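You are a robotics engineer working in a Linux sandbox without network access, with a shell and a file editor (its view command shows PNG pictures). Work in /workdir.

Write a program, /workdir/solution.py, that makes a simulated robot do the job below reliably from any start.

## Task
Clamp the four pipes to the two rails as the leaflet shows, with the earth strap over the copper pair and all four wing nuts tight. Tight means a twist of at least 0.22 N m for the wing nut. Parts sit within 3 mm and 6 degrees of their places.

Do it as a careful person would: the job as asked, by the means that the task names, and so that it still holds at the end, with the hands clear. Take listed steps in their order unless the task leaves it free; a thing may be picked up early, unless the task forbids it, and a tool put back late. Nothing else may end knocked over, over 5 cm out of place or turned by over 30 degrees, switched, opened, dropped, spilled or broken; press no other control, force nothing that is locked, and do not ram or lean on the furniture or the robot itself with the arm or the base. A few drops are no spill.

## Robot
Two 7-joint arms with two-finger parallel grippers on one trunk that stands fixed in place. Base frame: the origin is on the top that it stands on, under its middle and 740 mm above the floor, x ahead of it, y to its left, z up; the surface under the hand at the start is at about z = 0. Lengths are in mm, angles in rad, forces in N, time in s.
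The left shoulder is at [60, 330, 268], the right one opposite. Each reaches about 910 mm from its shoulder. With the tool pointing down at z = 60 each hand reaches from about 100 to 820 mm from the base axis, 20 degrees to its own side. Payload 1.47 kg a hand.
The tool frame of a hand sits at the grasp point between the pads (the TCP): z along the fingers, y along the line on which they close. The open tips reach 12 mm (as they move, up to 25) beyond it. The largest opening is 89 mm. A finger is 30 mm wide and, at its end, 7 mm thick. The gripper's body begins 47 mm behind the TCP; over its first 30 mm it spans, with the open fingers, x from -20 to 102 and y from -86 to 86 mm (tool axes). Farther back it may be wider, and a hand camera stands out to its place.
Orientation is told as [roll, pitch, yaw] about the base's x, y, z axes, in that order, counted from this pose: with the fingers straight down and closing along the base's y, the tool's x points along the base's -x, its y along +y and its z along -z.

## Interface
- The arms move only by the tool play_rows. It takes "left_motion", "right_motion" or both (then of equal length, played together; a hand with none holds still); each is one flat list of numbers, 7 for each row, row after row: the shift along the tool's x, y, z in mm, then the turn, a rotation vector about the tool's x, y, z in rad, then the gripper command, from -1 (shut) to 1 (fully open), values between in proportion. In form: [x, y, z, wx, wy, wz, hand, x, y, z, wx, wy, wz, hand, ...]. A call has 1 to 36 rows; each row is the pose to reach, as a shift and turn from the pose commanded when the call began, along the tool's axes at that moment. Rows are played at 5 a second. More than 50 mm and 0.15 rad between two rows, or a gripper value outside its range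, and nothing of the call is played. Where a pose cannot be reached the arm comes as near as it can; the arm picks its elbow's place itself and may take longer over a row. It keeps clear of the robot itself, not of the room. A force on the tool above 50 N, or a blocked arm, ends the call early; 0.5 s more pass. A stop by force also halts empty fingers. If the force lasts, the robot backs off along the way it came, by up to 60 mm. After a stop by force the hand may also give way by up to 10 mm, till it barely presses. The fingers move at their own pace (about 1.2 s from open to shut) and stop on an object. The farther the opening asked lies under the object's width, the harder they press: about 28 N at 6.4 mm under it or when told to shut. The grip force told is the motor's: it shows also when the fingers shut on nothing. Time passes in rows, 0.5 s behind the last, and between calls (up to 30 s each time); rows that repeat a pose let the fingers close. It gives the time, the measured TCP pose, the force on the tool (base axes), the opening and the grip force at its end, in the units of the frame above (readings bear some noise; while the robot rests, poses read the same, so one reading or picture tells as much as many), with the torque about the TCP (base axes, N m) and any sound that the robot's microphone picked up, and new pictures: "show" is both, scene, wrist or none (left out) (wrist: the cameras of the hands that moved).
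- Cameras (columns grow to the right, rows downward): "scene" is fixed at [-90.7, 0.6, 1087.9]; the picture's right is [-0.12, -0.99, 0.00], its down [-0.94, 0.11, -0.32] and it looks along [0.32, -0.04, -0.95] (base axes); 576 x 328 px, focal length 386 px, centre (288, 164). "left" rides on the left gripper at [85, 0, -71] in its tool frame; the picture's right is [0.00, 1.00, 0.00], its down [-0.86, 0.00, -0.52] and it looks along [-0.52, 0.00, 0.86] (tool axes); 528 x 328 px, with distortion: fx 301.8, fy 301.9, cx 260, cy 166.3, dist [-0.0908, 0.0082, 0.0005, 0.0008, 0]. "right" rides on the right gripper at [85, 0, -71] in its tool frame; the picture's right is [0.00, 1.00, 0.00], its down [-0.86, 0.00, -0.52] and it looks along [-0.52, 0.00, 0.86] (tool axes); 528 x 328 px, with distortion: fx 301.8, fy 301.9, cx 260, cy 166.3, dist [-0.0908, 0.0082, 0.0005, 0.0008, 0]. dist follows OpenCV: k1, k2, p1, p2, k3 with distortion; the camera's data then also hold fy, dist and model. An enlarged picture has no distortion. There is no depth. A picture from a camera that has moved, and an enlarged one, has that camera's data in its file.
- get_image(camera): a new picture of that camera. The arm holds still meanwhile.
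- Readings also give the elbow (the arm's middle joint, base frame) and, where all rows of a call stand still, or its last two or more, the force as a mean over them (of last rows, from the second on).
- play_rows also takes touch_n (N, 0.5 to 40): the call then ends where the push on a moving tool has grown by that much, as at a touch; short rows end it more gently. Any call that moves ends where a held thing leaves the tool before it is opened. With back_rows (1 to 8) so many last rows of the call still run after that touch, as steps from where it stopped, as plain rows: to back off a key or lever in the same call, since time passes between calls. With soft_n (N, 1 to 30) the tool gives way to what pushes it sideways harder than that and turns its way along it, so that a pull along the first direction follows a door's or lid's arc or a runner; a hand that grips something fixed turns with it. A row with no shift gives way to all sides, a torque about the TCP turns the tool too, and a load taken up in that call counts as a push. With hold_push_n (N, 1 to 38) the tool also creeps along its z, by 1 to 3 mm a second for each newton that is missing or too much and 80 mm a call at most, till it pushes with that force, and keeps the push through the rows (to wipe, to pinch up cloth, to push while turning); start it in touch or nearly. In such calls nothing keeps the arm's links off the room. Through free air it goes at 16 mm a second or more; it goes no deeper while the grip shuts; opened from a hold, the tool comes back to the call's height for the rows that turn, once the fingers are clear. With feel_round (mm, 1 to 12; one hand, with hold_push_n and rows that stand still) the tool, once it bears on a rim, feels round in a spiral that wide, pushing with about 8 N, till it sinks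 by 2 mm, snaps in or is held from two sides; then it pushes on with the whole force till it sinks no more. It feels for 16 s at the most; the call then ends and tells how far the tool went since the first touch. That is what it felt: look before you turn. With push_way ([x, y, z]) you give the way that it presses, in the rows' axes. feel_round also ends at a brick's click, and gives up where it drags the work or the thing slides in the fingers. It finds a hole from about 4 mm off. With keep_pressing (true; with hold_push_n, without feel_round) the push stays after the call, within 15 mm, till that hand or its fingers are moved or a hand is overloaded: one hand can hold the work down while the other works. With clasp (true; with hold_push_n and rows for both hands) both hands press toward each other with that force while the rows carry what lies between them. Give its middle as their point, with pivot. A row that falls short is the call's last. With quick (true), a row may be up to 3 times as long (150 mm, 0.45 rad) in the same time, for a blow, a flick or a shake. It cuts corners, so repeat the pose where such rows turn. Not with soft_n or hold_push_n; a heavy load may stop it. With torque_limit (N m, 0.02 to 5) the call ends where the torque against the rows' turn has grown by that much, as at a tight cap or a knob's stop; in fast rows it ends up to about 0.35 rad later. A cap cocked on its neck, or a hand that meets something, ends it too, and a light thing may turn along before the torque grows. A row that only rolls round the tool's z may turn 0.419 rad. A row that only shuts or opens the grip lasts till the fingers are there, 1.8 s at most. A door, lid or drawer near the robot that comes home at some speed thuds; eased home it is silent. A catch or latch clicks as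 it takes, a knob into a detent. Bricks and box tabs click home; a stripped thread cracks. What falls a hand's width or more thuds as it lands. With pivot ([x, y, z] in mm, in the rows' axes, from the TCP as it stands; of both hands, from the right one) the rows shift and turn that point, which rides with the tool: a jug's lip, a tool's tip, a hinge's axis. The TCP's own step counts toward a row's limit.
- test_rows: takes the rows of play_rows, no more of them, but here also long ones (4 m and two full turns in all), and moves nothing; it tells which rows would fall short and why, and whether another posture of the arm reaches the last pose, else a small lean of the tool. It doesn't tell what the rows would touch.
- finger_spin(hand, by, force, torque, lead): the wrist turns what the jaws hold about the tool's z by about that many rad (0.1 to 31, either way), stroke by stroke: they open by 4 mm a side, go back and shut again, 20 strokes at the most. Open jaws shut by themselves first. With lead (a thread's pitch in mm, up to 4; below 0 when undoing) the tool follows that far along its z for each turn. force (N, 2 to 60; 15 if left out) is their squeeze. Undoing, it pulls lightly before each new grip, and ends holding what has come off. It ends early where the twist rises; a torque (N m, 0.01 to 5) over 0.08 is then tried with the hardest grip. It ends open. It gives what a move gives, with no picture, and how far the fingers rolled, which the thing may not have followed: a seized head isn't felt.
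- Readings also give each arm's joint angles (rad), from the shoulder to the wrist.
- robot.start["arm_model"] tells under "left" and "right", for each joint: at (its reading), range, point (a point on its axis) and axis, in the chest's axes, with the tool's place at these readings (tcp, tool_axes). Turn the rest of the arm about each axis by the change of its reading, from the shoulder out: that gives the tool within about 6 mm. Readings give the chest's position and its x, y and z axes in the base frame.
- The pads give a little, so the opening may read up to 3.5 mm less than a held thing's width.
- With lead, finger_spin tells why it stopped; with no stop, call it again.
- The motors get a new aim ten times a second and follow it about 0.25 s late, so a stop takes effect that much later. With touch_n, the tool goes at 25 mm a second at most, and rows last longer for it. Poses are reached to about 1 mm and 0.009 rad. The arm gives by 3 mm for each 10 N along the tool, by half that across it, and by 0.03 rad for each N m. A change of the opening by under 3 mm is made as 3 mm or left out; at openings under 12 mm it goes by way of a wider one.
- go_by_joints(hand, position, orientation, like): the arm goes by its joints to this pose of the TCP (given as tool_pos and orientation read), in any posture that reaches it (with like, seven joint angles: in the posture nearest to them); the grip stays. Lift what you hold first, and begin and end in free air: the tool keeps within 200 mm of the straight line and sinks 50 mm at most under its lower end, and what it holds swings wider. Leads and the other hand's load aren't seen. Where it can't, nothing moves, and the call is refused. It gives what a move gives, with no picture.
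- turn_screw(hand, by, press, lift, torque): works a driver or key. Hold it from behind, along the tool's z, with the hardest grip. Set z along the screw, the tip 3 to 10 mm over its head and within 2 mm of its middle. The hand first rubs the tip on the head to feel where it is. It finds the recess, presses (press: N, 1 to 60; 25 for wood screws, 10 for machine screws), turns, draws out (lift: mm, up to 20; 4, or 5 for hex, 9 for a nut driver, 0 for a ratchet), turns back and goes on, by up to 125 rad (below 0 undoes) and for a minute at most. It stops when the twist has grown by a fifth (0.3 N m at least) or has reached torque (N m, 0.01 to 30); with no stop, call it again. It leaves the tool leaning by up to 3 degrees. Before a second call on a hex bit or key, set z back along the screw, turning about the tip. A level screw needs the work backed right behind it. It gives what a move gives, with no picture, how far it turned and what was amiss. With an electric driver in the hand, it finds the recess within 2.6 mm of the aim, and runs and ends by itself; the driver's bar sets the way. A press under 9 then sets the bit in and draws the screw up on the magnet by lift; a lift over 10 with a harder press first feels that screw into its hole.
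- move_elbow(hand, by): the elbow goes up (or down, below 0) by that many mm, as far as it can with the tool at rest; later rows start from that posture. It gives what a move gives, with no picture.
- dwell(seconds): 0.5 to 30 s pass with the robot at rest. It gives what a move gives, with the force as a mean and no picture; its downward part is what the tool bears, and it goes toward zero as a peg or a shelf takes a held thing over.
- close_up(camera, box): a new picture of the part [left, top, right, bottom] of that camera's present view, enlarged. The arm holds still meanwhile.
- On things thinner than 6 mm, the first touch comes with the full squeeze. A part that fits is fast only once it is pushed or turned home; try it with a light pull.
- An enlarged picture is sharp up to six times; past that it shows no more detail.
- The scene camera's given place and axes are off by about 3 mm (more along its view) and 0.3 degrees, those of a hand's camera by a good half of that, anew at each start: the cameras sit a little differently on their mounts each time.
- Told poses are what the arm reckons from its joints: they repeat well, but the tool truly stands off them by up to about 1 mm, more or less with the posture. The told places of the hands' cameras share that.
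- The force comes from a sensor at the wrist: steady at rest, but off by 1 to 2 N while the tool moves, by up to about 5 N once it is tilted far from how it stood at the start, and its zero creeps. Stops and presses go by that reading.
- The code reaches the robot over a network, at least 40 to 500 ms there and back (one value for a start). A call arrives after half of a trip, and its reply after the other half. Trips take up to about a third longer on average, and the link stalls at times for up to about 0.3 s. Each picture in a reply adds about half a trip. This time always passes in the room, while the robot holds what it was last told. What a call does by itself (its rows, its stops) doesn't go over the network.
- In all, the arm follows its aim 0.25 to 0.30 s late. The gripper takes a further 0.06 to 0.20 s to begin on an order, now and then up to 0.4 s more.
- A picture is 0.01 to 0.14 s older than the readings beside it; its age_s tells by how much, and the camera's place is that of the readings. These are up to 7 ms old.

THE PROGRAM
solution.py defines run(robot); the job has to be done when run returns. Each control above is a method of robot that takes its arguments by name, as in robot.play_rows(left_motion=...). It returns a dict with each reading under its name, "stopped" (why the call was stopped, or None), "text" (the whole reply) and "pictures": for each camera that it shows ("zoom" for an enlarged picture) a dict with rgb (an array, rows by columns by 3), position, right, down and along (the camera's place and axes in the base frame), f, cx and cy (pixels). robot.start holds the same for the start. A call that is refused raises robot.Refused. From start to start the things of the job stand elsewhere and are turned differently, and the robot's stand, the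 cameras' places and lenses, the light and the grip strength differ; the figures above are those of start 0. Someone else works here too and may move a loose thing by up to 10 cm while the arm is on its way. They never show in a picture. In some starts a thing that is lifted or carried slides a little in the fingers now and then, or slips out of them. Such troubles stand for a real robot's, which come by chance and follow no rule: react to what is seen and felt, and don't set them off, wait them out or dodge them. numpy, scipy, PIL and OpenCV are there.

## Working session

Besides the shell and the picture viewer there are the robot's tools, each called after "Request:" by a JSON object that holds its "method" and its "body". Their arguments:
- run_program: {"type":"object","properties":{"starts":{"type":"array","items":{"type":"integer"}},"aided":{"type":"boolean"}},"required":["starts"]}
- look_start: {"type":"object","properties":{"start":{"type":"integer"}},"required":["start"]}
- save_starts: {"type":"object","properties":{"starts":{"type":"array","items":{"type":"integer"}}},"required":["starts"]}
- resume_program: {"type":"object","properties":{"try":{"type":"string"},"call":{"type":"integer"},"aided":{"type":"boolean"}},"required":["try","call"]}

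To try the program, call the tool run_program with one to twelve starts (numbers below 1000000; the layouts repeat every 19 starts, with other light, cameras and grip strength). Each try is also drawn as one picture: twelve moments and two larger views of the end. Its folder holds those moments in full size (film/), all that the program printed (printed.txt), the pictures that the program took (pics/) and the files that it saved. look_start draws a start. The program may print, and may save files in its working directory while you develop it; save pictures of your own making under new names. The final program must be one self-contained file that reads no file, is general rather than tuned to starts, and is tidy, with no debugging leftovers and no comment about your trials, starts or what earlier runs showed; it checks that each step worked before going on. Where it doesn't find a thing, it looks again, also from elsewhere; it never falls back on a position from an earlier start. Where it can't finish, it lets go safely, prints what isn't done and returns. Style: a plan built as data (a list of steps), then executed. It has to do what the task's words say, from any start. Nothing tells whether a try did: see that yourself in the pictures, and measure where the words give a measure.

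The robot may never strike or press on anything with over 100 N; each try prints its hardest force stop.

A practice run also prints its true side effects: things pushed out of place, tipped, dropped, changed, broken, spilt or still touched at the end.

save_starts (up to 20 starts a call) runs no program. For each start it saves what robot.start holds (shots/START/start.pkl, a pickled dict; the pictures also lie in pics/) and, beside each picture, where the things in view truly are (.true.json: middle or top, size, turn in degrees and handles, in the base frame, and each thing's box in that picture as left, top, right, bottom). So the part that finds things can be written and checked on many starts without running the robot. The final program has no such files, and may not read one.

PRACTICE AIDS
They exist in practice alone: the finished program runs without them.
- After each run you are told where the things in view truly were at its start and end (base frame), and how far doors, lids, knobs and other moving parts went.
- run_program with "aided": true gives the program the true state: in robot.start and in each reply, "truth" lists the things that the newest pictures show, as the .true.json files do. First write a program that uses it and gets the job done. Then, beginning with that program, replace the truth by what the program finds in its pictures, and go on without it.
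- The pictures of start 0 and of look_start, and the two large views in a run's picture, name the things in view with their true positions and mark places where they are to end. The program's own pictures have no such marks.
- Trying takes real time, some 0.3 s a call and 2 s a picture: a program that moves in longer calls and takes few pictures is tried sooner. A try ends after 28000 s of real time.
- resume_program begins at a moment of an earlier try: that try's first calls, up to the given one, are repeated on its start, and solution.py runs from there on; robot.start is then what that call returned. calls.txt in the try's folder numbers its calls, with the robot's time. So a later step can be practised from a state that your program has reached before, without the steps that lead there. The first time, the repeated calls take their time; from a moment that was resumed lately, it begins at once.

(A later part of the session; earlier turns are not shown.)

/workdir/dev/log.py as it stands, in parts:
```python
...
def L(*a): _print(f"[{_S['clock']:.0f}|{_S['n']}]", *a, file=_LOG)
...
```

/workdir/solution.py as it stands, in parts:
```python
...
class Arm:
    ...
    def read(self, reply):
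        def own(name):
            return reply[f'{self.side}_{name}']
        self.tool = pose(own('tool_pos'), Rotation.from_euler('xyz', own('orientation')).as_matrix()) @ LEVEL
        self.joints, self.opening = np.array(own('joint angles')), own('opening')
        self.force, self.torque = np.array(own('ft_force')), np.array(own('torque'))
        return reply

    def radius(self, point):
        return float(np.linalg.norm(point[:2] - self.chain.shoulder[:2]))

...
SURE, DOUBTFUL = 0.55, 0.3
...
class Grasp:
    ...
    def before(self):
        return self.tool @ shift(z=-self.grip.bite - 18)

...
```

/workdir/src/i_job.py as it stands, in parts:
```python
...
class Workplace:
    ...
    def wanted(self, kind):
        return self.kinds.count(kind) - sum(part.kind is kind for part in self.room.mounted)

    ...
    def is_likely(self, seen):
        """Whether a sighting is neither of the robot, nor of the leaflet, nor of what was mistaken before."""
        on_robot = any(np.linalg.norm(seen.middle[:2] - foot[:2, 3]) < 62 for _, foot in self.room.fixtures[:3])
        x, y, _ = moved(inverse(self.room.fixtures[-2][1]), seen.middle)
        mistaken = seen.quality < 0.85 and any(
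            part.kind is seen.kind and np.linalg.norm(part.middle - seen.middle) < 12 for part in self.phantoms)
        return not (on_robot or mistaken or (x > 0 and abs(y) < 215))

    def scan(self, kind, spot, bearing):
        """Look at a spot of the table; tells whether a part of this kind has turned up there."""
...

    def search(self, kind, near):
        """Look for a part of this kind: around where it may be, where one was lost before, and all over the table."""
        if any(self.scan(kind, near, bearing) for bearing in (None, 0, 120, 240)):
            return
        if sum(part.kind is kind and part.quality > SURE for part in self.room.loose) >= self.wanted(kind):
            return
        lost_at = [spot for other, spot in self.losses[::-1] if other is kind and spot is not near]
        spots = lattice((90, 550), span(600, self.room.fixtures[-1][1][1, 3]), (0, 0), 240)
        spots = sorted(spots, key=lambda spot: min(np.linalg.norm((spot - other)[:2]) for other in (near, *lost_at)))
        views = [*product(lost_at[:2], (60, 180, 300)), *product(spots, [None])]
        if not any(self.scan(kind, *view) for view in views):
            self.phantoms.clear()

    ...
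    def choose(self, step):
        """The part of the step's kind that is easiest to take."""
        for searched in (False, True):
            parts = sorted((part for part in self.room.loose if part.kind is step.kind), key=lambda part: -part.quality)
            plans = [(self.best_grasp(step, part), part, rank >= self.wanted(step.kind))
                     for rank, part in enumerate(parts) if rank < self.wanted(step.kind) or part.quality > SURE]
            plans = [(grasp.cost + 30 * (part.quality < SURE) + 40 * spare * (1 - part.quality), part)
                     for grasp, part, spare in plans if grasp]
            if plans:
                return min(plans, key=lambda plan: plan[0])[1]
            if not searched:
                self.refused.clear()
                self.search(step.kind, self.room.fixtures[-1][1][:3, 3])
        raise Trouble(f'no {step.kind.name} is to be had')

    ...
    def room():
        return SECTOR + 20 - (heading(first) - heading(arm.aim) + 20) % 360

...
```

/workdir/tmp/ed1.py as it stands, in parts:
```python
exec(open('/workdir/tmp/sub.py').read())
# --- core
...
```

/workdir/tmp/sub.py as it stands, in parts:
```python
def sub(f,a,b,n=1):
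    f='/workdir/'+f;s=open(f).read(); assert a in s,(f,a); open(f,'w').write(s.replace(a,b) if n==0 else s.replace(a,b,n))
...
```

```bash
cd /workdir; sed -n 331,620p src/i_job.py; cat dev/log.py
```

```text
        load, shape = arm.load, arm.load.kind.shape
        if load.kind in PIPES or not load.known:
            return 1
        picture = arm.photo_of(moved(arm.tool @ load.place, shape.corners), 8)

        def refit(slide):
            place, borne = fit([picture], shape, picture.tool @ slide @ load.place, (2, 0.3, 1, 0.3, 2, 0.3), 2.5,
                               picture.tool[:3, :3])
            return inverse(picture.tool) @ place, borne
        held, borne = refit(np.eye(4))
        if borne < 0.75:
            pads = shift(z=tip_length(load.grip.width) - 5)
            rival, better = max((refit(shift(x, 0, z) @ pads @ turn('y', tilt) @ inverse(pads))
                                 for x, z, tilt in SLIDES), key=lambda result: result[1])
            if better > borne + 0.1:
                held, borne = rival, better
        if borne > 0.45:
            load.place = held
        return borne

    @staticmethod
    def let_go(arm, spare):
        """Open the fingers and draw the hand off; gives the part as it was left."""
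        load, arm.load = arm.load, None
        part = Sighting(load.kind, arm.tool @ load.place, 0.9)
        arm.set_grip(min(FULL_OPENING, arm.opening + spare))
        if abs(arm.aim[2, 1]) > 0.4:
            arm.go(arm.aim @ shift(z=-30), 10)
        arm.go(raised(arm.aim, 50), 25)
        return part

    def set_down(self, arm, user):
        """Put the load on a free spot of the table, for the user arm to take it from there."""
        load = arm.load
        ways = [tool for _, tool in ways_down(load, arm.aim @ load.place) if load.known]
        ways.append(set_down_pose(load, downward((0, 0, 0), 0) @ pose(axes=load.place[:3, :3]))[0])
        for tool in (tool for way in ways for tool in set_down_poses(arm, self.room.space(), way, user)[:4]):
            if not (self.move(arm, raised(tool, 45), tool) and arm.can(arm.line(tool))):
                continue
            arm.go(raised(tool, 35))
            arm.go(raised(tool, -8), 3, touch_n=3)
            if arm.tool[2, 3] < tool[2, 3] - 2.5:
                arm.go(raised(tool, -1))
            if arm.tool[2, 3] < tool[2, 3] + 8:
                part = self.let_go(arm, 16)
                part.place = settled(part.kind, part.place)
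                self.room.loose.append(part)
                return
            arm.go(raised(tool, 60))
        raise Trouble(f'there is no room to put the {arm.load.kind.name} down')

    def withdraw(self, arm):
        """Put down what the hand still holds, and take it clear of the work."""
        with suppress(Trouble):
            if arm.load:
                self.lift_clear(arm)
                self.set_down(arm, arm)
        with suppress(Trouble):
            if arm.load:
                arm.go(raised(arm.aim, -arm.aim[2, 3]), 5, touch_n=3)
                self.let_go(arm, 16)
            self.park(arm)


# ---------------------------------------------------------------------------------------------
# Mounting
# ---------------------------------------------------------------------------------------------

THREAD_PITCH, THREAD_START, TIGHT = 1.25, 5, 0.36


def rolled(tool, angle, step, sinking=0.0):
    """Poses that turn the tool clockwise in steps of so many degrees, and go down by so much for each turn."""
    angles = np.linspace(0, angle, int(np.ceil(abs(angle) / step)) + 1)[1:]
    return [tool @ shift(z=sinking * a / 360) @ turn('z', a) for a in angles]


def hemmed_in(place, part):
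    """Whether a loose part lies so near the plate that the pipes, once they are on, leave no room for the fingers."""
    corners = moved(inverse(place.room.fixtures[-1][1]) @ part.place, part.kind.shape.corners)
    gap = np.linalg.norm(np.maximum(0, np.abs(corners[:, :2]) - 100), axis=1).min()
    by_column = min(arm.radius(part.middle) for arm in place.arms) < 150
    needed = 25 if part.kind is not NUT or part.place[2, 2] > 0.5 else 130 if by_column else 55
    return part.kind not in PIPES and part.quality > SURE and gap < needed


def make_room(place, step):
    """Move the parts that the pipes would hem in to free spots."""
    for _ in range(12):
        options = [(place.best_grasp(step, part), part) for part in place.room.loose if hemmed_in(place, part)]
        options = [(grasp.cost, part) for grasp, part in options if grasp]
        if not options:
            return
        arm = place.take(step, min(options, key=lambda option: option[0])[1]).arm
        if arm.load:
            place.set_down(arm, place.user_of(step))


def come_over(place, arm, step, tool, height, back=0):
    """Bring the hand over and behind a pose from which it can do the step; tells whether it got there."""
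    if arm.could(tool) and place.move(arm, raised(tool, height) @ shift(-back), tool):
        if arm.can(arm.line(tool) + rolled(tool, step.sweep, 20)):
            return True
    place.refused.append((arm, tool))
    return False


def hover(place, arm, step, height, back=0):
    """Bring the load over and behind its seat; gives the seat, turned as the load is."""
    for _, tool in place.seat_poses(arm, step, arm.load, headroom=-2.5)[:8]:
        if come_over(place, arm, step, tool, height, back):
            return tool @ arm.load.place
    place.refused += [(arm, place.plates[arm] @ step.seat @ turn('z', yaw) @ inverse(arm.load.place)) for yaw in step.yaws]
    raise Trouble(f"the {arm.side} hand doesn't get to the seat")


def sight_studs(place, arm, step, seat):
    """The seat, moved to where the camera sees the studs from both sides of the load."""
    tips, tool = moved(place.plates[arm], step.studs), seat @ inverse(arm.load.place)
    above = raised(tool, step.entry + 25)
    shifts = []
    for tip, side in zip(tips[[0, -1]], (1, -1)):
        eye = (above @ CAMERA)[:3, 3]
        ray = tool[:3, :3] @ (-0.17, 0.22 * side, 1)
        view = shift(*(tip - ray * (tip[2] - eye[2]) / ray[2] - eye)) @ above
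        if place.room.space().fits_hand(view, arm.load.grip.width, 6, 6, arm.load) and arm.can(arm.line(view)):
            arm.go(view)
            found, shown = find_stud_end(arm.photo_of(tip[None], 12), tip)
            if shown > 0.45:
                shifts.append(found - tip)
    return shift(*np.mean(shifts, 0)) @ seat if shifts else seat


def over_seat(arm, seat):
    return arm.carried[2, 3] - seat[2, 3]


def lower(arm, seat, height, to=-3, step=4):
    """Come over the seat at this height, and go on down until the load touches something."""
    tool = seat @ inverse(arm.load.place)
    arm.play(arm.line(raised(tool, height + 14)) + [raised(tool, height + h) for h in (7, 2, 0, 0)])
    arm.go(raised(tool, to), step, touch_n=4)


def check_hold(place, arm, seat):
    """Make sure that the load still lies in the fingers as it did."""
    place.measure_load(arm)
    error = between(seat, arm.carried)
    if np.linalg.norm(error[:2]) > 2.5 or np.degrees(np.linalg.norm(error[3:])) > 3:
        raise Trouble(f'the {arm.load.kind.name} has shifted in the fingers')


def slip_on(place, arm, step):
    """Slip a saddle, a top or the strap over its studs."""
    seat = sight_studs(place, arm, step, hover(place, arm, step, step.entry + 40))
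    place.measure_load(arm)
    lower(arm, seat, step.entry + 4)
    if over_seat(arm, seat) > 1.5:
        arm.go(raised(arm.aim, -over_seat(arm, seat) - 3), 3, touch_n=6)
    for push in (6, 12):
        if over_seat(arm, seat) > 1.5:
            check_hold(place, arm, seat)
        if over_seat(arm, seat) > 1.5:
            arm.press([arm.aim] * 3, push, feel_round=4)
    if over_seat(arm, seat) > 2.5:
        raise Trouble(f'the {step.kind.name} stays {over_seat(arm, seat):.0f} mm over its seat')
    confirm(place, arm, step, seat)


def lay_in(place, arm, step):
    """Lay a pipe in the grooves of its saddles."""
    seat = hover(place, arm, step, 75)
    lower(arm, seat, 38, to=-4)
    for push in (6, 9):
        if over_seat(arm, seat) > 1.5:
            arm.go(raised(arm.aim, -over_seat(arm, seat) - 3), 4, touch_n=push)
    if over_seat(arm, seat) > 15:
        raise Trouble(f'the {step.kind.name} stays {over_seat(arm, seat):.0f} mm over its seat')
    confirm(place, arm, step, seat)


def confirm(place, arm, step, seat):
    """Let go, and see whether the part sits."""
    shape, part = step.kind.shape, place.let_go(arm, RELEASE)
    place.room.loose.append(part)
    look = look_pose(arm.aim, shape, seat)
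    if arm.can(arm.line(look)):
        arm.go(look)
    picture = arm.photo_of(moved(seat, shape.corners), 8)
    others = picture.shown(place.room.things(without=part))
    starts, slack = [seat, part.place], (2, 2, 1, 0.5, 0.5, 2)
    if step.kind in PIPES:
        starts, slack = [seat @ shift(x) for x in (0, -5, 5, -10, 10)], (3, 0.3, 0.05, 0.01, 0.01, 0.3)
    part.place, borne = max((fit([picture], shape, start, slack, 3, seat[:3, :3], others) for start in starts),
                            key=lambda result: result[1])
    error = between(seat, part.place)
    if borne < 0.45 or np.linalg.norm(error[:3]) > 2.7 or np.degrees(np.linalg.norm(error[4:])) > 4.5:
        raise Trouble(f"the {step.kind.name} doesn't sit right")
    place.room.loose.remove(part)
    place.room.mounted.append(part)


def start_nut(place, arm, step):
    """Set a wing nut on its stud, and turn it until the thread holds it against a pull."""
    seat = sight_studs(place, arm, step, hover(place, arm, step, step.entry + 30, back=60))
    place.measure_load(arm)
    lower(arm, seat, step.entry + 4, to=step.entry - THREAD_START - 3, step=1.5)
    if over_seat(arm, seat) > step.entry - THREAD_START + 1.5:
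        check_hold(place, arm, seat)
        arm.press([arm.aim] * 3, 5, feel_round=3)
    axis = shift(*arm.carried[:2, 3])
    arm.press([axis @ turn('z', -angle) @ inverse(axis) @ arm.aim for angle in range(8, step.sweep + 1, 8)], 4)
    height = over_seat(arm, seat)
    if height > step.entry - 2 or not (arm.go(raised(arm.aim, 6), 0.7, touch_n=6) or over_seat(arm, seat) < height + 3):
        raise Trouble("the wing nut doesn't catch the thread")
    place.room.mounted.append(place.let_go(arm, 20))


def find_nut(place, arm, nut, seat):
    """Measure how far a nut on its stud is turned and how high it stands."""
    picture = arm.photo_of(moved(seat, NUT.shape.corners), 14)
    others = picture.shown(place.room.things(without=nut))
    starts = search(picture, NUT.shape, [raised(seat @ turn('z', yaw), height) for yaw in range(0, 180, 6)
                                         for height in np.arange(0, 9.1, 1.5)], 0, 3)
    found, borne = max((fit([picture], NUT.shape, start, (0.05, 1, 2, 0.1, 0.1, 5), 2.5, seat[:3, :3], others)
                        for start in starts), key=lambda result: result[1])
    if borne < 0.55:
        raise Trouble("the wing nut doesn't show on its stud")
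    nut.place = found


def grip_wings(arm, path):
    """Follow the path with open fingers, and shut them on the wings."""
    if arm.play(path + path[-1:] * 2, [SPIN_OPENING] * (len(path) + 1) + [0]) or not 2 < arm.opening < 6.5:
        raise Trouble("the fingers don't get hold of the wings")


def turn_down(arm, first, height, idle):
    """Turn a nut that stands so far over its seat until it is tight, by strokes that begin near the pose first."""
    def room():
        return SECTOR + 20 - (heading(first) - heading(arm.aim) + 20) % 360

    for _ in range(24):
        angle = room()
        path = rolled(arm.aim, angle, 20 if height > 2.5 else 8, THREAD_PITCH * (arm.aim[2, 3] > first[2, 3] + 0.6))
        if arm.play(path + path[-1:] * 2, torque_limit=0.15):
            for _ in range(int(room() / 2.5) + 1):
                arm.play(rolled(arm.aim, 2.5, 2.5) * 2)
                if arm.torque[2] - idle > TIGHT:
                    return
        height -= THREAD_PITCH * angle / 360
        centred = shift(*np.clip(arm.force[:2] / 13, -1, 1)) @ arm.aim
        grip_wings(arm, [centred, *rolled(centred, -180, 23)])
    raise Trouble("the wing nut doesn't get tight")


def tighten(place, step):
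    """Turn a wing nut down its stud until it is tight."""
    seat = place.room.fixtures[-1][1] @ step.seat
    nut = min((part for part in place.room.mounted if part.kind is NUT), key=lambda part: distance(part.place, seat))
    grasp = Load(NUT, inverse(downward((0, 0, step.entry + 2.5 + tip_length(4)), 0)), WING_FLATS)
    place.room.mounted.remove(nut)
    options = [(cost + 2 * (distance(arm.aim, tool) > 150), arm, tool)
               for arm in place.arms for cost, tool in place.seat_poses(arm, step, grasp)]
    place.room.mounted.append(nut)
    for _, arm, first in sorted(options, key=lambda option: option[0]):
        if come_over(place, arm, step, first, 35):
            break
    else:
        raise Trouble('no hand gets at the wing nut')
    place.refused.append((arm, first))
    seat = first @ grasp.place
    arm.set_grip(SPIN_OPENING + 10)
    find_nut(place, arm, nut, seat)
    height, idle = nut.place[2, 3] - seat[2, 3], arm.torque[2]
    tool = shift(*(nut.place - seat)[:2, 3], max(0, height - 2)) @ first
    try:
        if arm.go(tool, 5, touch_n=4):
            raise Trouble('the fingers met something on the way to the wings')
        grip_wings(arm, [tool, *rolled(tool, (heading(seat) - heading(nut.place) + 10) % 180 - 10, 23)])
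        turn_down(arm, first, height, idle)
    finally:
        arm.set_grip(SPIN_OPENING + 10)
        arm.go(raised(arm.aim, 35), 25)
    find_nut(place, arm, nut, pose(seat[:3, 3], arm.aim[:3, :3]) @ LEVEL)
    if nut.place[2, 3] > seat[2, 3] + 3:
        raise Trouble('the wing nut binds before it is down')


# ---- development instrumentation ----
import pickle, time as _time
np.set_printoptions(precision=1, suppress=True, linewidth=220)
_S = dict(clock=0, n=0, truth=[], last=None)
_print = print
_LOG = open('log.txt', 'w', buffering=1)
def L(*a): _print(f"[{_S['clock']:.0f}|{_S['n']}]", *a, file=_LOG)
import sys, traceback
def print(*a): (_print(traceback.format_exc()[-700:]) if sys.exc_info()[1] and not isinstance(sys.exc_info()[1], Trouble) else None); L('PRINT', *a); (_print(str(a[0])[:90]) if str(a[0]).startswith('stopped') else None)
def P(T): return f"{T[:3,3]} b{heading(T):.0f} l{lean(T):.0f}"
def six(v): return np.r_[v[:3], np.degrees(v[3:])]
class Spy:
    def __init__(s, r): s.r = r; s.start = r.start; s.Refused = r.Refused
    def __getattr__(s, n):
        def f(**k):
            _S['n'] += 1
            try: d = getattr(s.r, n)(**k)
            except s.Refused as e:
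                (L('   REFUSED', n, str(e)[:150]) if 'found no way' not in str(e) else None); raise
            _S['clock'] = d.get('clock', _S['clock']); _S['last'] = d
            if d.get('truth'):
                t = d['truth']; _S['truth'] = t.get('things', t) if isinstance(t, dict) else t
            ex = [l for l in d['text'].split('\n') if l and not l.startswith(('left_', 'right_', 'clock', 'chest'))]
            if n == 'test_rows':
                if 'every row is' not in d['text']: L('   test', ' '.join(ex)[:300])
            elif n not in ('close_up', 'get_image'):
                side = k.get('hand') or ('left' if 'left_motion' in k else 'right')
                o = {a: b for a, b in k.items() if a in ('touch_n', 'hold_push_n', 'torque_limit', 'feel_round')}
                ex = [e.replace('the force on the tool changed by as much as was asked','touch').replace('stopped in row','st').split('; the ')[0][:100] for e in ex if 'joints allow' not in e and 'stops so far' not in e and 'arm so far' not in e]
                if any('leant' in e or 'blocked' in e for e in ex): L('PRINT LEANT:', ex[0], d[side+'_joint angles'])
                if o or ex or VERBOSE: L('   ', n[:4], side[0], o or '', np.array(d[side+'_tool_pos']), 'F', np.array(d[side+'_ft_force']), 'Tz', d[side+'_torque'][2], 'w', d[side+'_opening'], 'q7', d[side+'_joint angles'][6], ex or '')
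            return d
        return f
VERBOSE = False
_pics = []
def _wrap(owner, name, before=None, after=None):
    g = owner[name] if isinstance(owner, dict) else getattr(owner, name)
    static = not isinstance(owner, dict) and isinstance(owner.__dict__[name], staticmethod)
    def f(*a, **k):
        b = before(*a, **k) if before else None
        r = g(*a, **k)
        if after: after(r, b, *a, **k)
        return r
    if isinstance(owner, dict): owner[name] = f
    else: setattr(owner, name, staticmethod(f) if static else f)
def _true(kind, p):
    c = [t for t in _S['truth'] if t['name'].split()[0] == kind.name.split()[0] and t['name'].split()[-1] == kind.name.split()[-1]]
    if not c: return ''
    t = min(c, key=lambda t: np.linalg.norm(p-t['centre'])); return f"true {p-t['centre']} y{t['yaw']} t{t['tilt']}"
def _shot(r, b, arm, *a, **k):
    _S['pic'] = r; _pics.append(dict(n=_S['n'], side=arm.side, pic=_S['last']['pictures']['zoom'], opening=arm.opening, mount=arm.mount, load=arm.load and (arm.load.kind.name, arm.load.place)))
def _draw(tag, shape, place, others=()):
    p = _S['pic']; im = p.rgb.copy()
    for u, v in p.pixels(outline(p, shape, place, others)[0]): cv2.circle(im, (int(u*8), int(v*8)), 6, (255, 0, 255), -1, cv2.LINE_AA, 3)
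    _pics[-1].update(tag=tag, place=place); cv2.imwrite(f"v{_S['n']:04d}_{tag}.jpg", im[:, :, ::-1])
_wrap(Arm, 'photo', after=_shot)
_wrap(Workplace, 'calibrate', after=lambda r, b, s, arm: L('cal', arm.side, six(between(np.eye(4), arm.mount)), P(s.plates[arm]) if arm in s.plates else None))
_wrap(Workplace, 'survey', after=lambda r, b, s: L('survey', '; '.join(f"{p.kind.name} {p.middle[:2].round()} {p.quality:.2f}" for p in sorted(s.room.loose, key=lambda p: (p.kind.name, -p.quality)))))
def _ins(r, b, s, arm, part): L('inspect', part.kind.name, part.middle, 'moved', part.middle-b, f'q{part.quality:.2f} up{part.place[2,2]:.2f}', _true(part.kind, part.middle)); _draw('insp', part.kind.shape, part.place)
_wrap(Workplace, 'inspect', lambda s, arm, part: part.middle, _ins)
_wrap(Workplace, 'pick', lambda s, part, g: L('PICK', part.kind.name, g.arm.side, 'w', g.grip.width, P(g.tool), f'cost {g.cost:.1f}', 'direct' if g.direct else 'relay'))
_wrap(Workplace, 'push', lambda s, part, g: L('PUSH', part.kind.name, g.arm.side, part.middle, P(g.tool), 'by', g.push, f'cost {g.cost:.1f}'))
_wrap(globals(), 'slip_out', after=lambda r, b, arm, space: r and L('  SLIPPED OUT to', P(arm.aim)))
def _ml(r, b, arm): L('  load', six(between(b, arm.load.place)), f'borne {r:.2f} w{arm.opening}', _true(arm.load.kind, moved(arm.tool@arm.load.place, arm.load.kind.shape.middle))); _draw('load', arm.load.kind.shape, _S['pic'].tool@arm.load.place)
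_wrap(Workplace, 'measure_load', lambda arm: arm.load.place, _ml)
_wrap(Workplace, 'search', lambda s, kind, near: L('SEARCH', kind.name, near), lambda r, b, s, kind, near: L('found', '; '.join(f'{p.middle[:2].round()} q{p.quality:.2f} u{p.place[2,2]:.1f}' for p in s.room.loose if p.kind is kind and p.quality > 0.5)))
_wrap(Workplace, 'set_down', after=lambda r, b, s, arm, *a: L('SET DOWN', s.room.loose[-1].middle))
_wrap(Workplace, 'send', after=lambda r, b, s, arm, goal, *a: r or L('  NO WAY', arm.side, P(goal), 'from', P(arm.aim), arm.joints.tolist()))
def _fit(r, b, pictures, shape, place, *a, **k):
    _S['fit'] = r
STUD_END = Shape([mark(circle(3.15, 0, 0, 0)), block((0, 1), span(1), (-30, -29), OTHER, False)], 1)
def _st(r, b, picture, tip): L('  stud', r[0]-tip, f'{r[1]:.2f}'); _draw('stud', STUD_END, shift(*r[0]))
_wrap(globals(), 'find_stud_end', after=_st)
_wrap(globals(), 'fit', after=_fit)
def _cf(r, b, place, arm, step, seat):
    p = place.room.mounted[-1]; L('  confirm', six(between(seat, p.place)), f"{_S['fit'][1]:.2f}", _true(p.kind, moved(seat, p.kind.shape.middle))); _draw('conf', p.kind.shape, p.place)
_wrap(globals(), 'confirm', lambda place, arm, step, seat: L(f'  seated {over_seat(arm, seat):.1f}', arm.force), _cf)
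_wrap(globals(), 'lower', after=lambda r, b, arm, seat, h, **k: L('  lowered', f'over {over_seat(arm, seat):.1f} (from {h:.1f})', (arm.carried-seat)[:2,3]))
def _fn(r, b, place, arm, nut, seat): L('  nut', six(between(seat, nut.place)), f"{_S['fit'][1]:.2f}", _true(NUT, nut.middle)); _draw('nut', NUT.shape, nut.place)
_wrap(globals(), 'find_nut', after=_fn)
import io, base64, zlib
def _named():
    d = {k: v for k, v in globals().items() if isinstance(v, (Kind, Shape))}
    d.update({k+'.shape': v.shape for k, v in d.items() if isinstance(v, Kind)})
    d.update({f'{k.name}.g{i}': g for k, gs in GRIPS.items() for i, g in enumerate(gs)})
    return d
def _save(r, b, place, step):
    names = {id(v): k for k, v in _named().items()}
    class Pk(pickle.Pickler):
        def persistent_id(s, o): return 'robot' if isinstance(o, Spy) else (o.__name__ if isinstance(o, type) and o.__name__ in globals() and globals()[o.__name__] is o and not o.__module__.startswith(('scipy', 'numpy')) else names.get(id(o)))
    place.done = getattr(place, 'done', len(place.room.mounted) - 1) + 1
    place.room.key = place.room.last_space = None
    f = io.BytesIO(); Pk(f).dump((place, _S['n']))
    open(f'state{place.done:02d}_{_S["n"]}.bin', 'wb').write(base64.b64encode(zlib.compress(f.getvalue())))
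_wrap(globals(), 'carry_out', after=_save)
_wrap(Workplace, 'survey', after=lambda r, b, s: _save(r, b, s, None))
def _resume(text, extra=0, count=99):
    global Workplace, make_plan
    mp, W = make_plan, Workplace
    def load(robot, kinds):
        names = {**globals(), **_named(), 'robot': robot, 'Workplace': W}
        class Un(pickle.Unpickler):
            def persistent_load(s, k): return names[k]
        place, _S['n'] = Un(io.BytesIO(zlib.decompress(base64.b64decode(text)))).load()
        W.survey = lambda s: None
        for a in place.arms: a.chain.clockwise = np.sign(a.chain.axes[6] @ a.chain.tool[:3, 2])
        place.arms[1].other, place.arms[0].other = place.arms
        for k in ('mishaps', 'losses', 'phantoms'): setattr(place, k, getattr(place, k, []))
        place.done += extra
        place.kinds = kinds; del _S['plan'][:place.done]; del _S['plan'][count:]
        globals()['Workplace'] = W
        return place
    def plan(): _S['plan'] = mp(); return _S['plan']
    Workplace, make_plan = load, plan
_run = run
def run(robot):
    try: _run(Spy(robot))
    finally:
        L('END cpu', _time.process_time()); _print('end', _S['clock'], _S['n'])
        if KEEP: pickle.dump(_pics, open('pics.pkl', 'wb'))
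KEEP = True
```

```bash
cd /workdir; cat > tmp/e.py <<'EOF'
exec(open('/workdir/tmp/sub.py').read())
f='src/i_job.py'
sub(f,'''    def search(self, kind, near):
        """Look for a part of this kind: around where it may be, where one was lost before, and all over the table."""
        if any(self.scan(kind, near, bearing) for bearing in (None, 0, 120, 240)):
            return
        if sum(part.kind is kind and part.quality > SURE for part in self.room.loose) >= self.wanted(kind):
            return
''','''    def search(self, kind, near, thorough=False):
        """Look for a part of this kind: around where it may be, where one was lost before, and all over the table."""
        if any(self.scan(kind, near, bearing) for bearing in (None, 0, 120, 240)):
            return
        known = sum(part.kind is kind and part.quality > SURE for part in self.room.loose)
        if known >= self.wanted(kind) and not thorough:
            return
''')
sub(f,"self.search(step.kind, self.room.fixtures[-1][1][:3, 3])","self.search(step.kind, self.room.fixtures[-1][1][:3, 3], thorough=True)")
sub(f,'''        """Whether a sighting is neither of the robot, nor of the leaflet, nor of what was mistaken before."""''','''        """Whether a sighting is within reach, and neither of the robot, nor of the leaflet, nor of a mistaken thing."""
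        if min(arm.radius(seen.middle) for arm in self.arms) > 850:
            return False''')
sub('dev/log.py',"lambda s, kind, near: L('SEARCH', kind.name, near), lambda r, b, s, kind, near:","lambda s, kind, near, **k: L('SEARCH', kind.name, near, k), lambda r, b, s, kind, near, **k:")
EOF
python3 tmp/e.py; tmp/mk.sh log; python3 -c "
import ast;ast.parse(open('/workdir/solution.py').read())"; cat tmp/rep.py; cat tmp/st.py; cat tmp/sim.py
```

```text
2365 solution.py
import sys,glob,re,collections
for d in sorted(glob.glob(f'/workdir/runs/{sys.argv[1]}_*')):
    try: t=open(d+'/log.txt').read().split('\n')
    except: print(d,'no log');continue
    done=sum('PRINT done' in l for l in t)
    print('==',d.split('/')[-1],'done',done,t[-2][:40],'picks',sum('PICK' in l for l in t),'noway',sum('NO WAY' in l for l in t),'search',sum('SEARCH' in l for l in t),'feel',sum('feel_round' in l for l in t))
    c=collections.OrderedDict()
    for l in t:
        if 'PRINT' in l and 'PRINT done' not in l and 'PRINT not done' not in l:
            k,m=l.split(' PRINT ',1); c.setdefault(m[:120],[]).append(k)
    for m,k in c.items(): print('  ',k[0],m,f'x{len(k)}' if len(k)>1 else '')
"""offline: load a saved state.  place,plan=state('033_start13',3)"""
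import glob,pickle,io,zlib,base64,sys
import __main__ as M
src=''.join(open(f).read()+'\n\n' for f in sorted(glob.glob('/workdir/src/[a-z]_*.py')))
exec(compile(src,'sol','exec'),M.__dict__)
G=M.__dict__
G['np'].set_printoptions(precision=1,suppress=True,linewidth=200)
def named():
    d = {k: v for k, v in G.items() if isinstance(v, (G['Kind'], G['Shape']))}
    d.update({k+'.shape': v.shape for k, v in d.items() if isinstance(v, G['Kind'])})
    d.update({f'{k.name}.g{i}': g for k, gs in G['GRIPS'].items() for i, g in enumerate(gs)})
    return d
def state(run,n):
    names={**G,**named(),'robot':None}
    class Un(pickle.Unpickler):
        def persistent_load(s,k): return names[k]
    f=glob.glob(f'/workdir/runs/{run}/state{n:02d}_*.bin')[0]
    pl=Un(io.BytesIO(zlib.decompress(base64.b64decode(open(f).read())))).load()[0]; pl.arms[1].other,pl.arms[0].other=pl.arms
    return pl,G["make_plan"]()
def P(T): return f"{T[:3,3]} b{G['heading'](T):.0f} l{G['lean'](T):.0f}"
def pics(run): return pickle.load(open(f'/workdir/runs/{run}/pics.pkl','rb'))
def layout(s):
    class Fake: start=pickle.load(open(f'/workdir/shots/{s}/start.pkl','rb'))
    d=pickle.load(open(f'/workdir/tmp/lay/{s}.pkl','rb')); plan=G['make_plan']()
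    place=G['Workplace'](Fake,[st.kind for st in plan if st.fetch]); kinds={k.name:k for k in place.kinds}
    for a in place.arms:
        a.aim=a.tool=a.parking; a.joints=a.chain.postures(a.aim)[0][0]
        if a.side in d['plates']: place.plates[a]=d['plates'][a.side]
    place.room.fixtures+=list(zip((G['RACK'],G['LEAFLET'],G['PLATE']),d['fix'])); place.room.clutter=d['clutter']
    place.room.loose=[G['Sighting'](kinds[k],p,q) for k,p,q in d['loose']]
    return place,plan
__all__=[k for k in {**G,**globals()} if not k.startswith('_')]
globals().update({k:v for k,v in G.items() if k not in globals()})
"""offline walk through the plan of a layout"""
from st import *
import sys,time
def ini(k): return k.name[0]+k.name.split()[-1][:3]
def handle(place,step,part,tag):
    for n in range(7):
        t=time.time(); g=place.best_grasp(step,part)
        if g is None: print('   NONE',tag,ini(part.kind),part.middle[:2].round()); return False
        kind='push' if g.held is None else 'direct' if g.direct else 'relay'
        if g.cost>7 and not (part.kind is NUT and g.cost<11 and kind=='relay') or kind=='push' or tag: print('  ',tag,ini(part.kind),part.middle[:2].round(),kind,g.arm.side[0],'w',g.grip.width,f'b{heading(g.tool):.0f} l{lean(g.tool):.0f} c{g.cost:.1f}',np.round(g.push[:2]) if kind=='push' else '')
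        if kind=='direct': return True
        if kind=='push':
            part.place=shift(*(np.array(g.push)-12*unit(np.array(g.push))))@part.place; place.detours['push']+=1
            if tag: return True
            continue
        g.arm.load=Load(part.kind,g.held,g.grip); g.arm.aim=raised(g.tool,60); place.room.loose.remove(part)
        ways=[tool for _,tool in ways_down(g.arm.load,g.tool@g.held)]
        tool=next((t for way in ways for t in set_down_poses(g.arm,place.room.space(),way,place.user_of(step))[:1]),None)
        g.arm.load=None; g.arm.aim=g.arm.parking
        if tool is None: print('   NO ROOM'); return False
        part.place=settled(part.kind,tool@g.held); place.room.loose.append(part); place.detours['relay']+=not tag
        if tag: return True
    print('   LOOP',step.name); return False
for s in map(int,sys.argv[1:]):
    place,plan=layout(s); print('==',s,place.room.fixtures[-1][1][:2,3].round(),[a.side for a in place.plates],flush=True)
    for kind in set(place.kinds):
        for p in sorted((p for p in place.room.loose if p.kind is kind),key=lambda p:-p.quality)[place.wanted(kind):]: place.room.loose.remove(p)
    for step in plan:
        place.detours=Counter()
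        if step.kind is None:
            for _ in range(12):
                o=[(place.best_grasp(step,p),p) for p in place.room.loose if hemmed_in(place,p)]
                o=[(g.cost,p) for g,p in o if g]
                if not o: break
                handle(place,step,min(o,key=lambda x:x[0])[1],'room')
        elif step.fetch:
            o=[(place.best_grasp(step,p),p) for p in place.room.loose if p.kind is step.kind]
            if not o: print('   MISSING',step.name); continue
            part=min(o,key=lambda x:x[0].cost if x[0] else 99)[1]
            handle(place,step,part,'')
            if part in place.room.loose: place.room.loose.remove(part)
            part.place=place.room.fixtures[-1][1]@step.seat; place.room.mounted.append(part)
    sys.stdout.flush()
```

Request:
{"method": "run_program", "body": {"starts": [1,15,16,0,6,10]}}

```text
start 1: the program ran to its end; ended at 1691 s after 1011 calls; force stops 1, the hardest at 50 N; side effects: none; picture: runs/053_start1/film.png
truly, at the start (base frame, mm): small clamp saddle middle [116.0, 172.0, 11.0], turned 14.0 degrees; small clamp top middle [116.0, 45.0, 11.0], turned 92.0 degrees; hot copper pipe middle [340.0, 403.0, 17.0], turned -90.0 degrees; small clamp saddle middle [86.0, -111.0, 11.0], turned 77.0 degrees; small clamp top middle [469.0, -119.0, 11.0], turned 47.0 degrees; cold copper pipe middle [340.0, 453.0, 17.0], turned -90.0 degrees; large clamp saddle middle [383.0, -41.0, 14.0], turned 112.0 degrees; large clamp top middle [564.0, -143.0, 13.0], turned -96.0 degrees; waste pipe middle [340.0, 508.0, 22.0], turned -90.0 degrees; large clamp saddle middle [452.0, -278.0, 14.0], turned 135.0 degrees; large clamp top middle [253.0, -107.0, 13.0], turned 117.0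 degrees; waste pipe middle [340.0, 569.0, 22.0], turned -90.0 degrees; earth strap middle [143.0, 450.0, 10.0], turned 166.0 degrees; wing nut middle [139.0, 249.0, 7.0], turned -74.0 degrees; leaflet middle [633.0, 221.0, 133.0], turned -80.0 degrees
truly, at the end (base frame, mm): small clamp top middle [274.0, 252.0, 53.0], turned 90.0 degrees; hot copper pipe middle [340.0, 273.0, 43.0], turned -90.0 degrees; small clamp top middle [406.0, 252.0, 54.0], turned 90.0 degrees; cold copper pipe middle [339.0, 231.0, 43.0], turned -90.0 degrees; large clamp top middle [275.0, 135.0, 61.0], turned -90.0 degrees; waste pipe middle [340.0, 108.0, 48.0], turned -90.0 degrees; large clamp top middle [405.0, 134.0, 61.0], turned 90.0 degrees; waste pipe middle [341.0, 160.0, 48.0], turned -90.0 degrees; earth strap middle [341.0, 251.0, 74.0], turned 180.0 degrees; wing nut middle [405.0, 134.0, 84.0], turned -98.0 degrees; cone spring middle [215.0, 940.0, 12.0], turned -90.0 degrees; connector channel middle [170.0, -785.0, 12.0], turned -92.0 degrees; cone spring middle [275.0, 910.0, 12.0], turned 120.0 degrees; cone spring middle [275.0, 850.0, 12.0], turned -170.0 degrees; short splice rail middle [265.0, -700.0, 23.0], turned -93.0 degrees; collar nut middle [345.0, 880.0, 7.0], turned 107.0 degrees
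end 1690.6 1011

start 15: the program ran to its end; ended at 1596 s after 1018 calls; force stops 0; side effects: none; picture: runs/053_start15/film.png
truly, at the start (base frame, mm): small clamp saddle middle [172.0, -565.0, 11.0], turned -75.0 degrees; small clamp top middle [575.0, -762.0, 11.0], turned -63.0 degrees; hot copper pipe middle [340.0, -197.0, 17.0], turned -90.0 degrees; small clamp saddle middle [293.0, -674.0, 11.0], turned 134.0 degrees; small clamp top middle [456.0, -611.0, 11.0], turned -94.0 degrees; cold copper pipe middle [340.0, -147.0, 17.0], turned -90.0 degrees; large clamp saddle middle [53.0, -579.0, 14.0], turned 72.0 degrees; large clamp top middle [112.0, -740.0, 13.0], turned 100.0 degrees; waste pipe middle [340.0, -92.0, 22.0], turned -90.0 degrees; large clamp saddle middle [203.0, -727.0, 14.0], turned -104.0 degrees; large clamp top middle [393.0, -755.0, 13.0], turned 123.0 degrees; waste pipe middle [340.0, -31.0, 22.0], turned -90.0 degrees; wing nut middle [150.0, -381.0, 7.0], turned 9.0 degrees; wing nut middle [204.0, -295.0, 7.0], turned -124.0 degrees; wing nut middle [233.0, -389.0, 7.0], turned 22.0 degrees; wing nut middle [193.0, -450.0, 7.0], turned -154.0 degrees
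truly, at the end (base frame, mm): small clamp top middle [406.0, -349.0, 53.0], turned -90.0 degrees; hot copper pipe middle [340.0, -327.0, 43.0], turned -90.0 degrees; small clamp saddle middle [406.0, -349.0, 32.0], turned 90.0 degrees; small clamp top middle [276.0, -348.0, 53.0], turned -90.0 degrees; cold copper pipe middle [341.0, -369.0, 43.0], turned -90.0 degrees; large clamp saddle middle [406.0, -466.0, 35.0], turned -90.0 degrees; waste pipe middle [341.0, -440.0, 48.0], turned -90.0 degrees; large clamp top middle [406.0, -466.0, 61.0], turned 90.0 degrees; waste pipe middle [341.0, -492.0, 48.0], turned -90.0 degrees; wing nut middle [275.0, -348.0, 77.0], turned -66.0 degrees; wing nut middle [405.0, -466.0, 84.0], turned -128.0 degrees
end 1595.9 1018

start 16: the program ran to its end; ended at 1478 s after 884 calls; force stops 0; side effects: none; picture: runs/053_start16/film.png
truly, at the start (base frame, mm): small clamp saddle middle [183.0, -528.0, 11.0], turned -35.0 degrees; small clamp top middle [528.0, -652.0, 11.0], turned -107.0 degrees; hot copper pipe middle [340.0, -97.0, 17.0], turned -90.0 degrees; small clamp saddle middle [351.0, -621.0, 11.0], turned -119.0 degrees; small clamp top middle [342.0, -523.0, 11.0], turned 72.0 degrees; cold copper pipe middle [340.0, -47.0, 17.0], turned -90.0 degrees; large clamp saddle middle [65.0, -689.0, 14.0], turned 171.0 degrees; large clamp top middle [321.0, -733.0, 13.0], turned -143.0 degrees; waste pipe middle [340.0, 8.0, 22.0], turned -90.0 degrees; large clamp saddle middle [53.0, -540.0, 14.0], turned -118.0 degrees; large clamp top middle [466.0, -543.0, 13.0], turned -81.0 degrees; waste pipe middle [340.0, 69.0, 22.0], turned -90.0 degrees; wing nut middle [105.0, -444.0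, 7.0], turned 9.0 degrees; wing nut middle [480.0, -283.0, 7.0], turned -156.0 degrees; wing nut middle [483.0, -377.0, 7.0], turned -50.0 degrees; lock bolt middle [212.0, -1014.0, 32.0], turned -90.0 degrees
truly, at the end (base frame, mm): small clamp saddle middle [405.0, -248.0, 32.0], turned 90.0 degrees; small clamp top middle [404.0, -248.0, 54.0], turned 90.0 degrees; hot copper pipe middle [340.0, -227.0, 43.0], turned -90.0 degrees; small clamp top middle [276.0, -249.0, 53.0], turned -90.0 degrees; cold copper pipe middle [340.0, -269.0, 43.0], turned -90.0 degrees; waste pipe middle [340.0, -393.0, 48.0], turned -90.0 degrees; large clamp saddle middle [405.0, -367.0, 35.0], turned 90.0 degrees; large clamp top middle [405.0, -367.0, 61.0], turned -90.0 degrees; waste pipe middle [340.0, -341.0, 48.0], turned -90.0 degrees; wing nut middle [405.0, -366.0, 85.0], turned -87.0 degrees; wing nut middle [275.0, -366.0, 85.0], turned 129.0 degrees; wing nut middle [275.0, -248.0, 77.0], turned 11.0 degrees; wing nut middle [405.0, -248.0, 77.0], turned -55.0 degrees
end 1478.1 884

start 0: the program ran to its end; ended at 1803 s after 1062 calls; force stops 0; side effects: none; picture: runs/053_start0/film.png
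truly, at the start (base frame, mm): small clamp saddle middle [145.0, -122.0, 11.0], turned 8.0 degrees; small clamp top middle [332.0, -246.0, 11.0], turned 52.0 degrees; hot copper pipe middle [340.0, 203.0, 17.0], turned -90.0 degrees; small clamp saddle middle [230.0, -254.0, 11.0], turned 99.0 degrees; small clamp top middle [41.0, -119.0, 11.0], turned 77.0 degrees; cold copper pipe middle [340.0, 253.0, 17.0], turned -90.0 degrees; large clamp saddle middle [177.0, -467.0, 14.0], turned 122.0 degrees; large clamp top middle [374.0, -441.0, 13.0], turned -74.0 degrees; waste pipe middle [340.0, 308.0, 22.0], turned -90.0 degrees; large clamp saddle middle [248.0, -374.0, 14.0], turned -88.0 degrees; large clamp top middle [442.0, -229.0, 13.0], turned 57.0 degrees; waste pipe middle [340.0, 369.0, 22.0], turned -90.0 degrees; earth strap middle [180.0, 234.0, 10.0], turned -71.0 degrees; wing nut middle [421.0, 158.0, 7.0], turned -168.0 degrees; wing nut middle [451.0, 27.0, 7.0], turned 34.0 degrees; wing nut middle [29.0, -238.0, 7.0], turned 116.0 degrees
truly, at the end (base frame, mm): small clamp top middle [275.0, 53.0, 54.0], turned 90.0 degrees; hot copper pipe middle [340.0, 73.0, 43.0], turned -90.0 degrees; small clamp top middle [404.0, 52.0, 53.0], turned 90.0 degrees; cold copper pipe middle [339.0, 31.0, 43.0], turned -90.0 degrees; large clamp saddle middle [276.0, -65.0, 35.0], turned 90.0 degrees; large clamp top middle [276.0, -65.0, 61.0], turned 90.0 degrees; waste pipe middle [340.0, -91.0, 48.0], turned -90.0 degrees; large clamp saddle middle [405.0, -66.0, 35.0], turned 90.0 degrees; large clamp top middle [406.0, -65.0, 61.0], turned 90.0 degrees; waste pipe middle [339.0, -39.0, 48.0], turned -90.0 degrees; earth strap middle [340.0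, 53.0, 74.0], turned 0.0 degrees; wing nut middle [275.0, 52.0, 77.0], turned 130.0 degrees; wing nut middle [275.0, -66.0, 84.0], turned -88.0 degrees; wing nut middle [405.0, 52.0, 77.0], turned -151.0 degrees; wing nut middle [405.0, -66.0, 84.0], turned 82.0 degrees; lock bolt middle [212.0, -766.0, 32.0], turned -90.0 degrees
end 1802.6 1062

start 6: the program ran to its end; ended at 2631 s after 1698 calls; force stops 0; side effects: none; picture: runs/053_start6/film.png
truly, at the start (base frame, mm): small clamp saddle middle [363.0, -620.0, 11.0], turned 82.0 degrees; small clamp top middle [242.0, -729.0, 11.0], turned -28.0 degrees; hot copper pipe middle [290.0, -47.0, 17.0], turned -90.0 degrees; small clamp saddle middle [389.0, -518.0, 11.0], turned 96.0 degrees; small clamp top middle [62.0, -457.0, 11.0], turned 32.0 degrees; cold copper pipe middle [290.0, 3.0, 17.0], turned -90.0 degrees; large clamp saddle middle [41.0, -680.0, 14.0], turned -102.0 degrees; large clamp top middle [213.0, -565.0, 13.0], turned -123.0 degrees; waste pipe middle [290.0, 58.0, 22.0], turned -90.0 degrees; large clamp saddle middle [485.0, -520.0, 14.0], turned -168.0 degrees; large clamp top middle [487.0, -668.0, 13.0], turned 62.0 degrees; waste pipe middle [290.0, 119.0, 22.0], turned -90.0 degrees; earth strap middle [160.0, -255.0, 10.0], turned 92.0 degrees; wing nut middle [154.0, -144.0, 7.0], turned -10.0 degrees; wing nut middle [405.0, -253.0, 6.0], turned 178.0 degrees; wing nut middle [136.0, -16.0, 7.0], turned 125.0 degrees
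truly, at the end (base frame, mm): small clamp saddle middle [226.0, -198.0, 32.0], turned 90.0 degrees; small clamp top middle [225.0, -198.0, 53.0], turned 90.0 degrees; hot copper pipe middle [289.0, -177.0, 43.0], turned -90.0 degrees; small clamp saddle middle [356.0, -198.0, 32.0], turned -90.0 degrees; small clamp top middle [355.0, -198.0, 54.0], turned 90.0 degrees; cold copper pipe middle [289.0, -219.0, 43.0], turned -90.0 degrees; large clamp saddle middle [226.0, -316.0, 35.0], turned -90.0 degrees; large clamp top middle [354.0, -317.0, 61.0], turned 90.0 degrees; waste pipe middle [290.0, -342.0, 48.0], turned -90.0 degrees; large clamp saddle middle [355.0, -316.0, 35.0], turned -90.0 degrees; large clamp top middle [226.0, -316.0, 61.0], turned 90.0 degrees; waste pipe middle [290.0, -290.0, 48.0], turned -90.0 degrees; earth strap middle [289.0, -199.0, 74.0], turned -180.0 degrees; wing nut middle [355.0, -198.0, 77.0], turned 108.0 degrees; wing nut middle [411.0, -89.0, 6.0], turned 179.0 degrees; wing nut middle [320.0, -491.0, 11.0], turned 30.0 degrees
stopped: gave up after 20 attempts
end 2630.7 1698

start 10: the program ran to its end; ended at 1459 s after 975 calls; force stops 0; side effects: none; picture: runs/053_start10/film.png
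truly, at the start (base frame, mm): small clamp saddle middle [424.0, -291.0, 11.0], turned 22.0 degrees; small clamp top middle [324.0, -285.0, 11.0], turned -54.0 degrees; hot copper pipe middle [340.0, 153.0, 17.0], turned -90.0 degrees; small clamp top middle [310.0, -393.0, 11.0], turned -138.0 degrees; cold copper pipe middle [340.0, 203.0, 17.0], turned -90.0 degrees; large clamp saddle middle [264.0, -515.0, 14.0], turned 126.0 degrees; large clamp top middle [540.0, -326.0, 13.0], turned -127.0 degrees; waste pipe middle [340.0, 258.0, 22.0], turned -90.0 degrees; large clamp saddle middle [207.0, -379.0, 14.0], turned -131.0 degrees; large clamp top middle [410.0, -421.0, 13.0], turned -86.0 degrees; waste pipe middle [340.0, 319.0, 22.0], turned -90.0 degrees; wing nut middle [488.0, 11.0, 7.0], turned 100.0 degrees; wing nut middle [83.0, -146.0, 7.0], turned 8.0 degrees; wing nut middle [125.0, -59.0, 7.0], turned 17.0 degrees; wing nut middle [460.0, -89.0, 7.0], turned 76.0 degrees; leaflet middle [648.0, -43.0, 133.0], turned -85.0 degrees
truly, at the end (base frame, mm): small clamp saddle middle [405.0, 2.0, 32.0], turned -90.0 degrees; hot copper pipe middle [339.0, 23.0, 43.0], turned -90.0 degrees; small clamp top middle [404.0, 2.0, 53.0], turned -90.0 degrees; cold copper pipe middle [340.0, -19.0, 43.0], turned -90.0 degrees; large clamp saddle middle [275.0, -115.0, 35.0], turned -90.0 degrees; large clamp top middle [405.0, -115.0, 61.0], turned -90.0 degrees; waste pipe middle [340.0, -141.0, 48.0], turned -90.0 degrees; large clamp saddle middle [405.0, -115.0, 35.0], turned 90.0 degrees; large clamp top middle [275.0, -115.0, 61.0], turned 90.0 degrees; waste pipe middle [340.0, -89.0, 48.0], turned -90.0 degrees; wing nut middle [275.0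, 2.0, 77.0], turned 121.0 degrees; wing nut middle [405.0, -116.0, 84.0], turned 53.0 degrees; wing nut middle [405.0, 2.0, 77.0], turned 34.0 degrees; lock bolt middle [212.0, -816.0, 32.0], turned -90.0 degrees; lock bolt middle [212.0, -764.0, 32.0], turned -90.0 degrees; lock bolt middle [278.0, -816.0, 32.0], turned -90.0 degrees
end 1459.1 975
```

```bash
cd /workdir; python3 tmp/rep.py 053; cat tmp/lg.sh
```

```text
== 053_start0 done 22 [1803|1062] END cpu 136.014561462 picks 25 noway 2 search 5 feel 1
   [661|495] wing nut on the near small top: the fingers shut on 0 mm instead of 4 mm 
   [721|527] wing nut on the near small top: the wing nut isn't where it was seen 
   [993|655] wing nut on the far small top: the wing nut doesn't catch the thread 
   [994|656] wing nut on the far small top: the left hand doesn't get to the seat x2
   [1012|668] wing nut on the far small top: the wing nut isn't where it was seen 
== 053_start1 done 22 [1691|1011] END cpu 145.782442781 picks 22 noway 0 search 1 feel 0
   [523|346] LEANT: the left upper arm leant on something, up to 21 N [1.325, 0.073, 0.087, 2.224, 0.101, 0.511, 0.14] 
   [524|347] LEANT: stopped (right hand): the arm was blocked (arm near the other arm) [1.325, 0.073, 0.089, 2.227, 0.101, 0.506, 0.1 
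   [524|348] LEANT: stopped (left hand): the arm was blocked (arm near the other arm) [1.323, 0.073, 0.091, 2.227, 0.101, 0.506, 0.14 
== 053_start10 done 22 [1459|975] END cpu 71.9244499 picks 24 noway 2 search 2 feel 1
   [135|99] small saddle on the far rail: the small saddle slipped out of the fingers 
   [228|175] large saddle on the near rail: the large saddle slipped out of the fingers 
== 053_start15 done 22 [1596|1018] END cpu 130.460706855 picks 28 noway 2 search 5 feel 4
   [150|123] large saddle on the near rail: the large saddle slipped out of the fingers 
   [901|668] wing nut on the far small top: the right hand doesn't get to the seat x3
   [914|678] wing nut on the far small top: the wing nut isn't where it was seen 
   [927|688] wing nut on the far small top: the wing nut slipped out of the fingers 
   [948|700] wing nut on the far small top: the fingers shut on 0 mm instead of 4 mm 
   [1243|864] wing nut on the near large top: the right hand doesn't get to the seat x3
   [1257|874] wing nut on the near large top: the wing nut isn't where it was seen 
== 053_start16 done 22 [1478|884] END cpu 82.596904658 picks 22 noway 3 search 1 feel 1
   [146|101] small saddle on the far rail: the fingers met something on the way to the small saddle 
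   [153|104] small saddle on the far rail: the small saddle isn't where it was seen 
== 053_start6 done 18 [2631|1698] END cpu 101.122679776 picks 25 noway 22 search 1 feel 2
   [1804|1049] wing nut on the near large top: the right hand doesn't get to the seat x15
   [2597|1682] stopped: gave up after 20 attempts 
#!/bin/bash
# lg.sh RUN from to [width]
awk -F'[|\\]]' -v a=$2 -v b=$3 '$2>=a && $2<=b' /workdir/runs/$1/log.txt | sed 's/     play//; s/ hand would fall short//; s/(1 is at the shoulder)//; s/another posture of the arm reaches the last pose/ALT/; s/no clear posture reaches the last pose from here/NOALT/; s/ (\(right\|left\) hand)//' | cut -c1-${4:-170}
```

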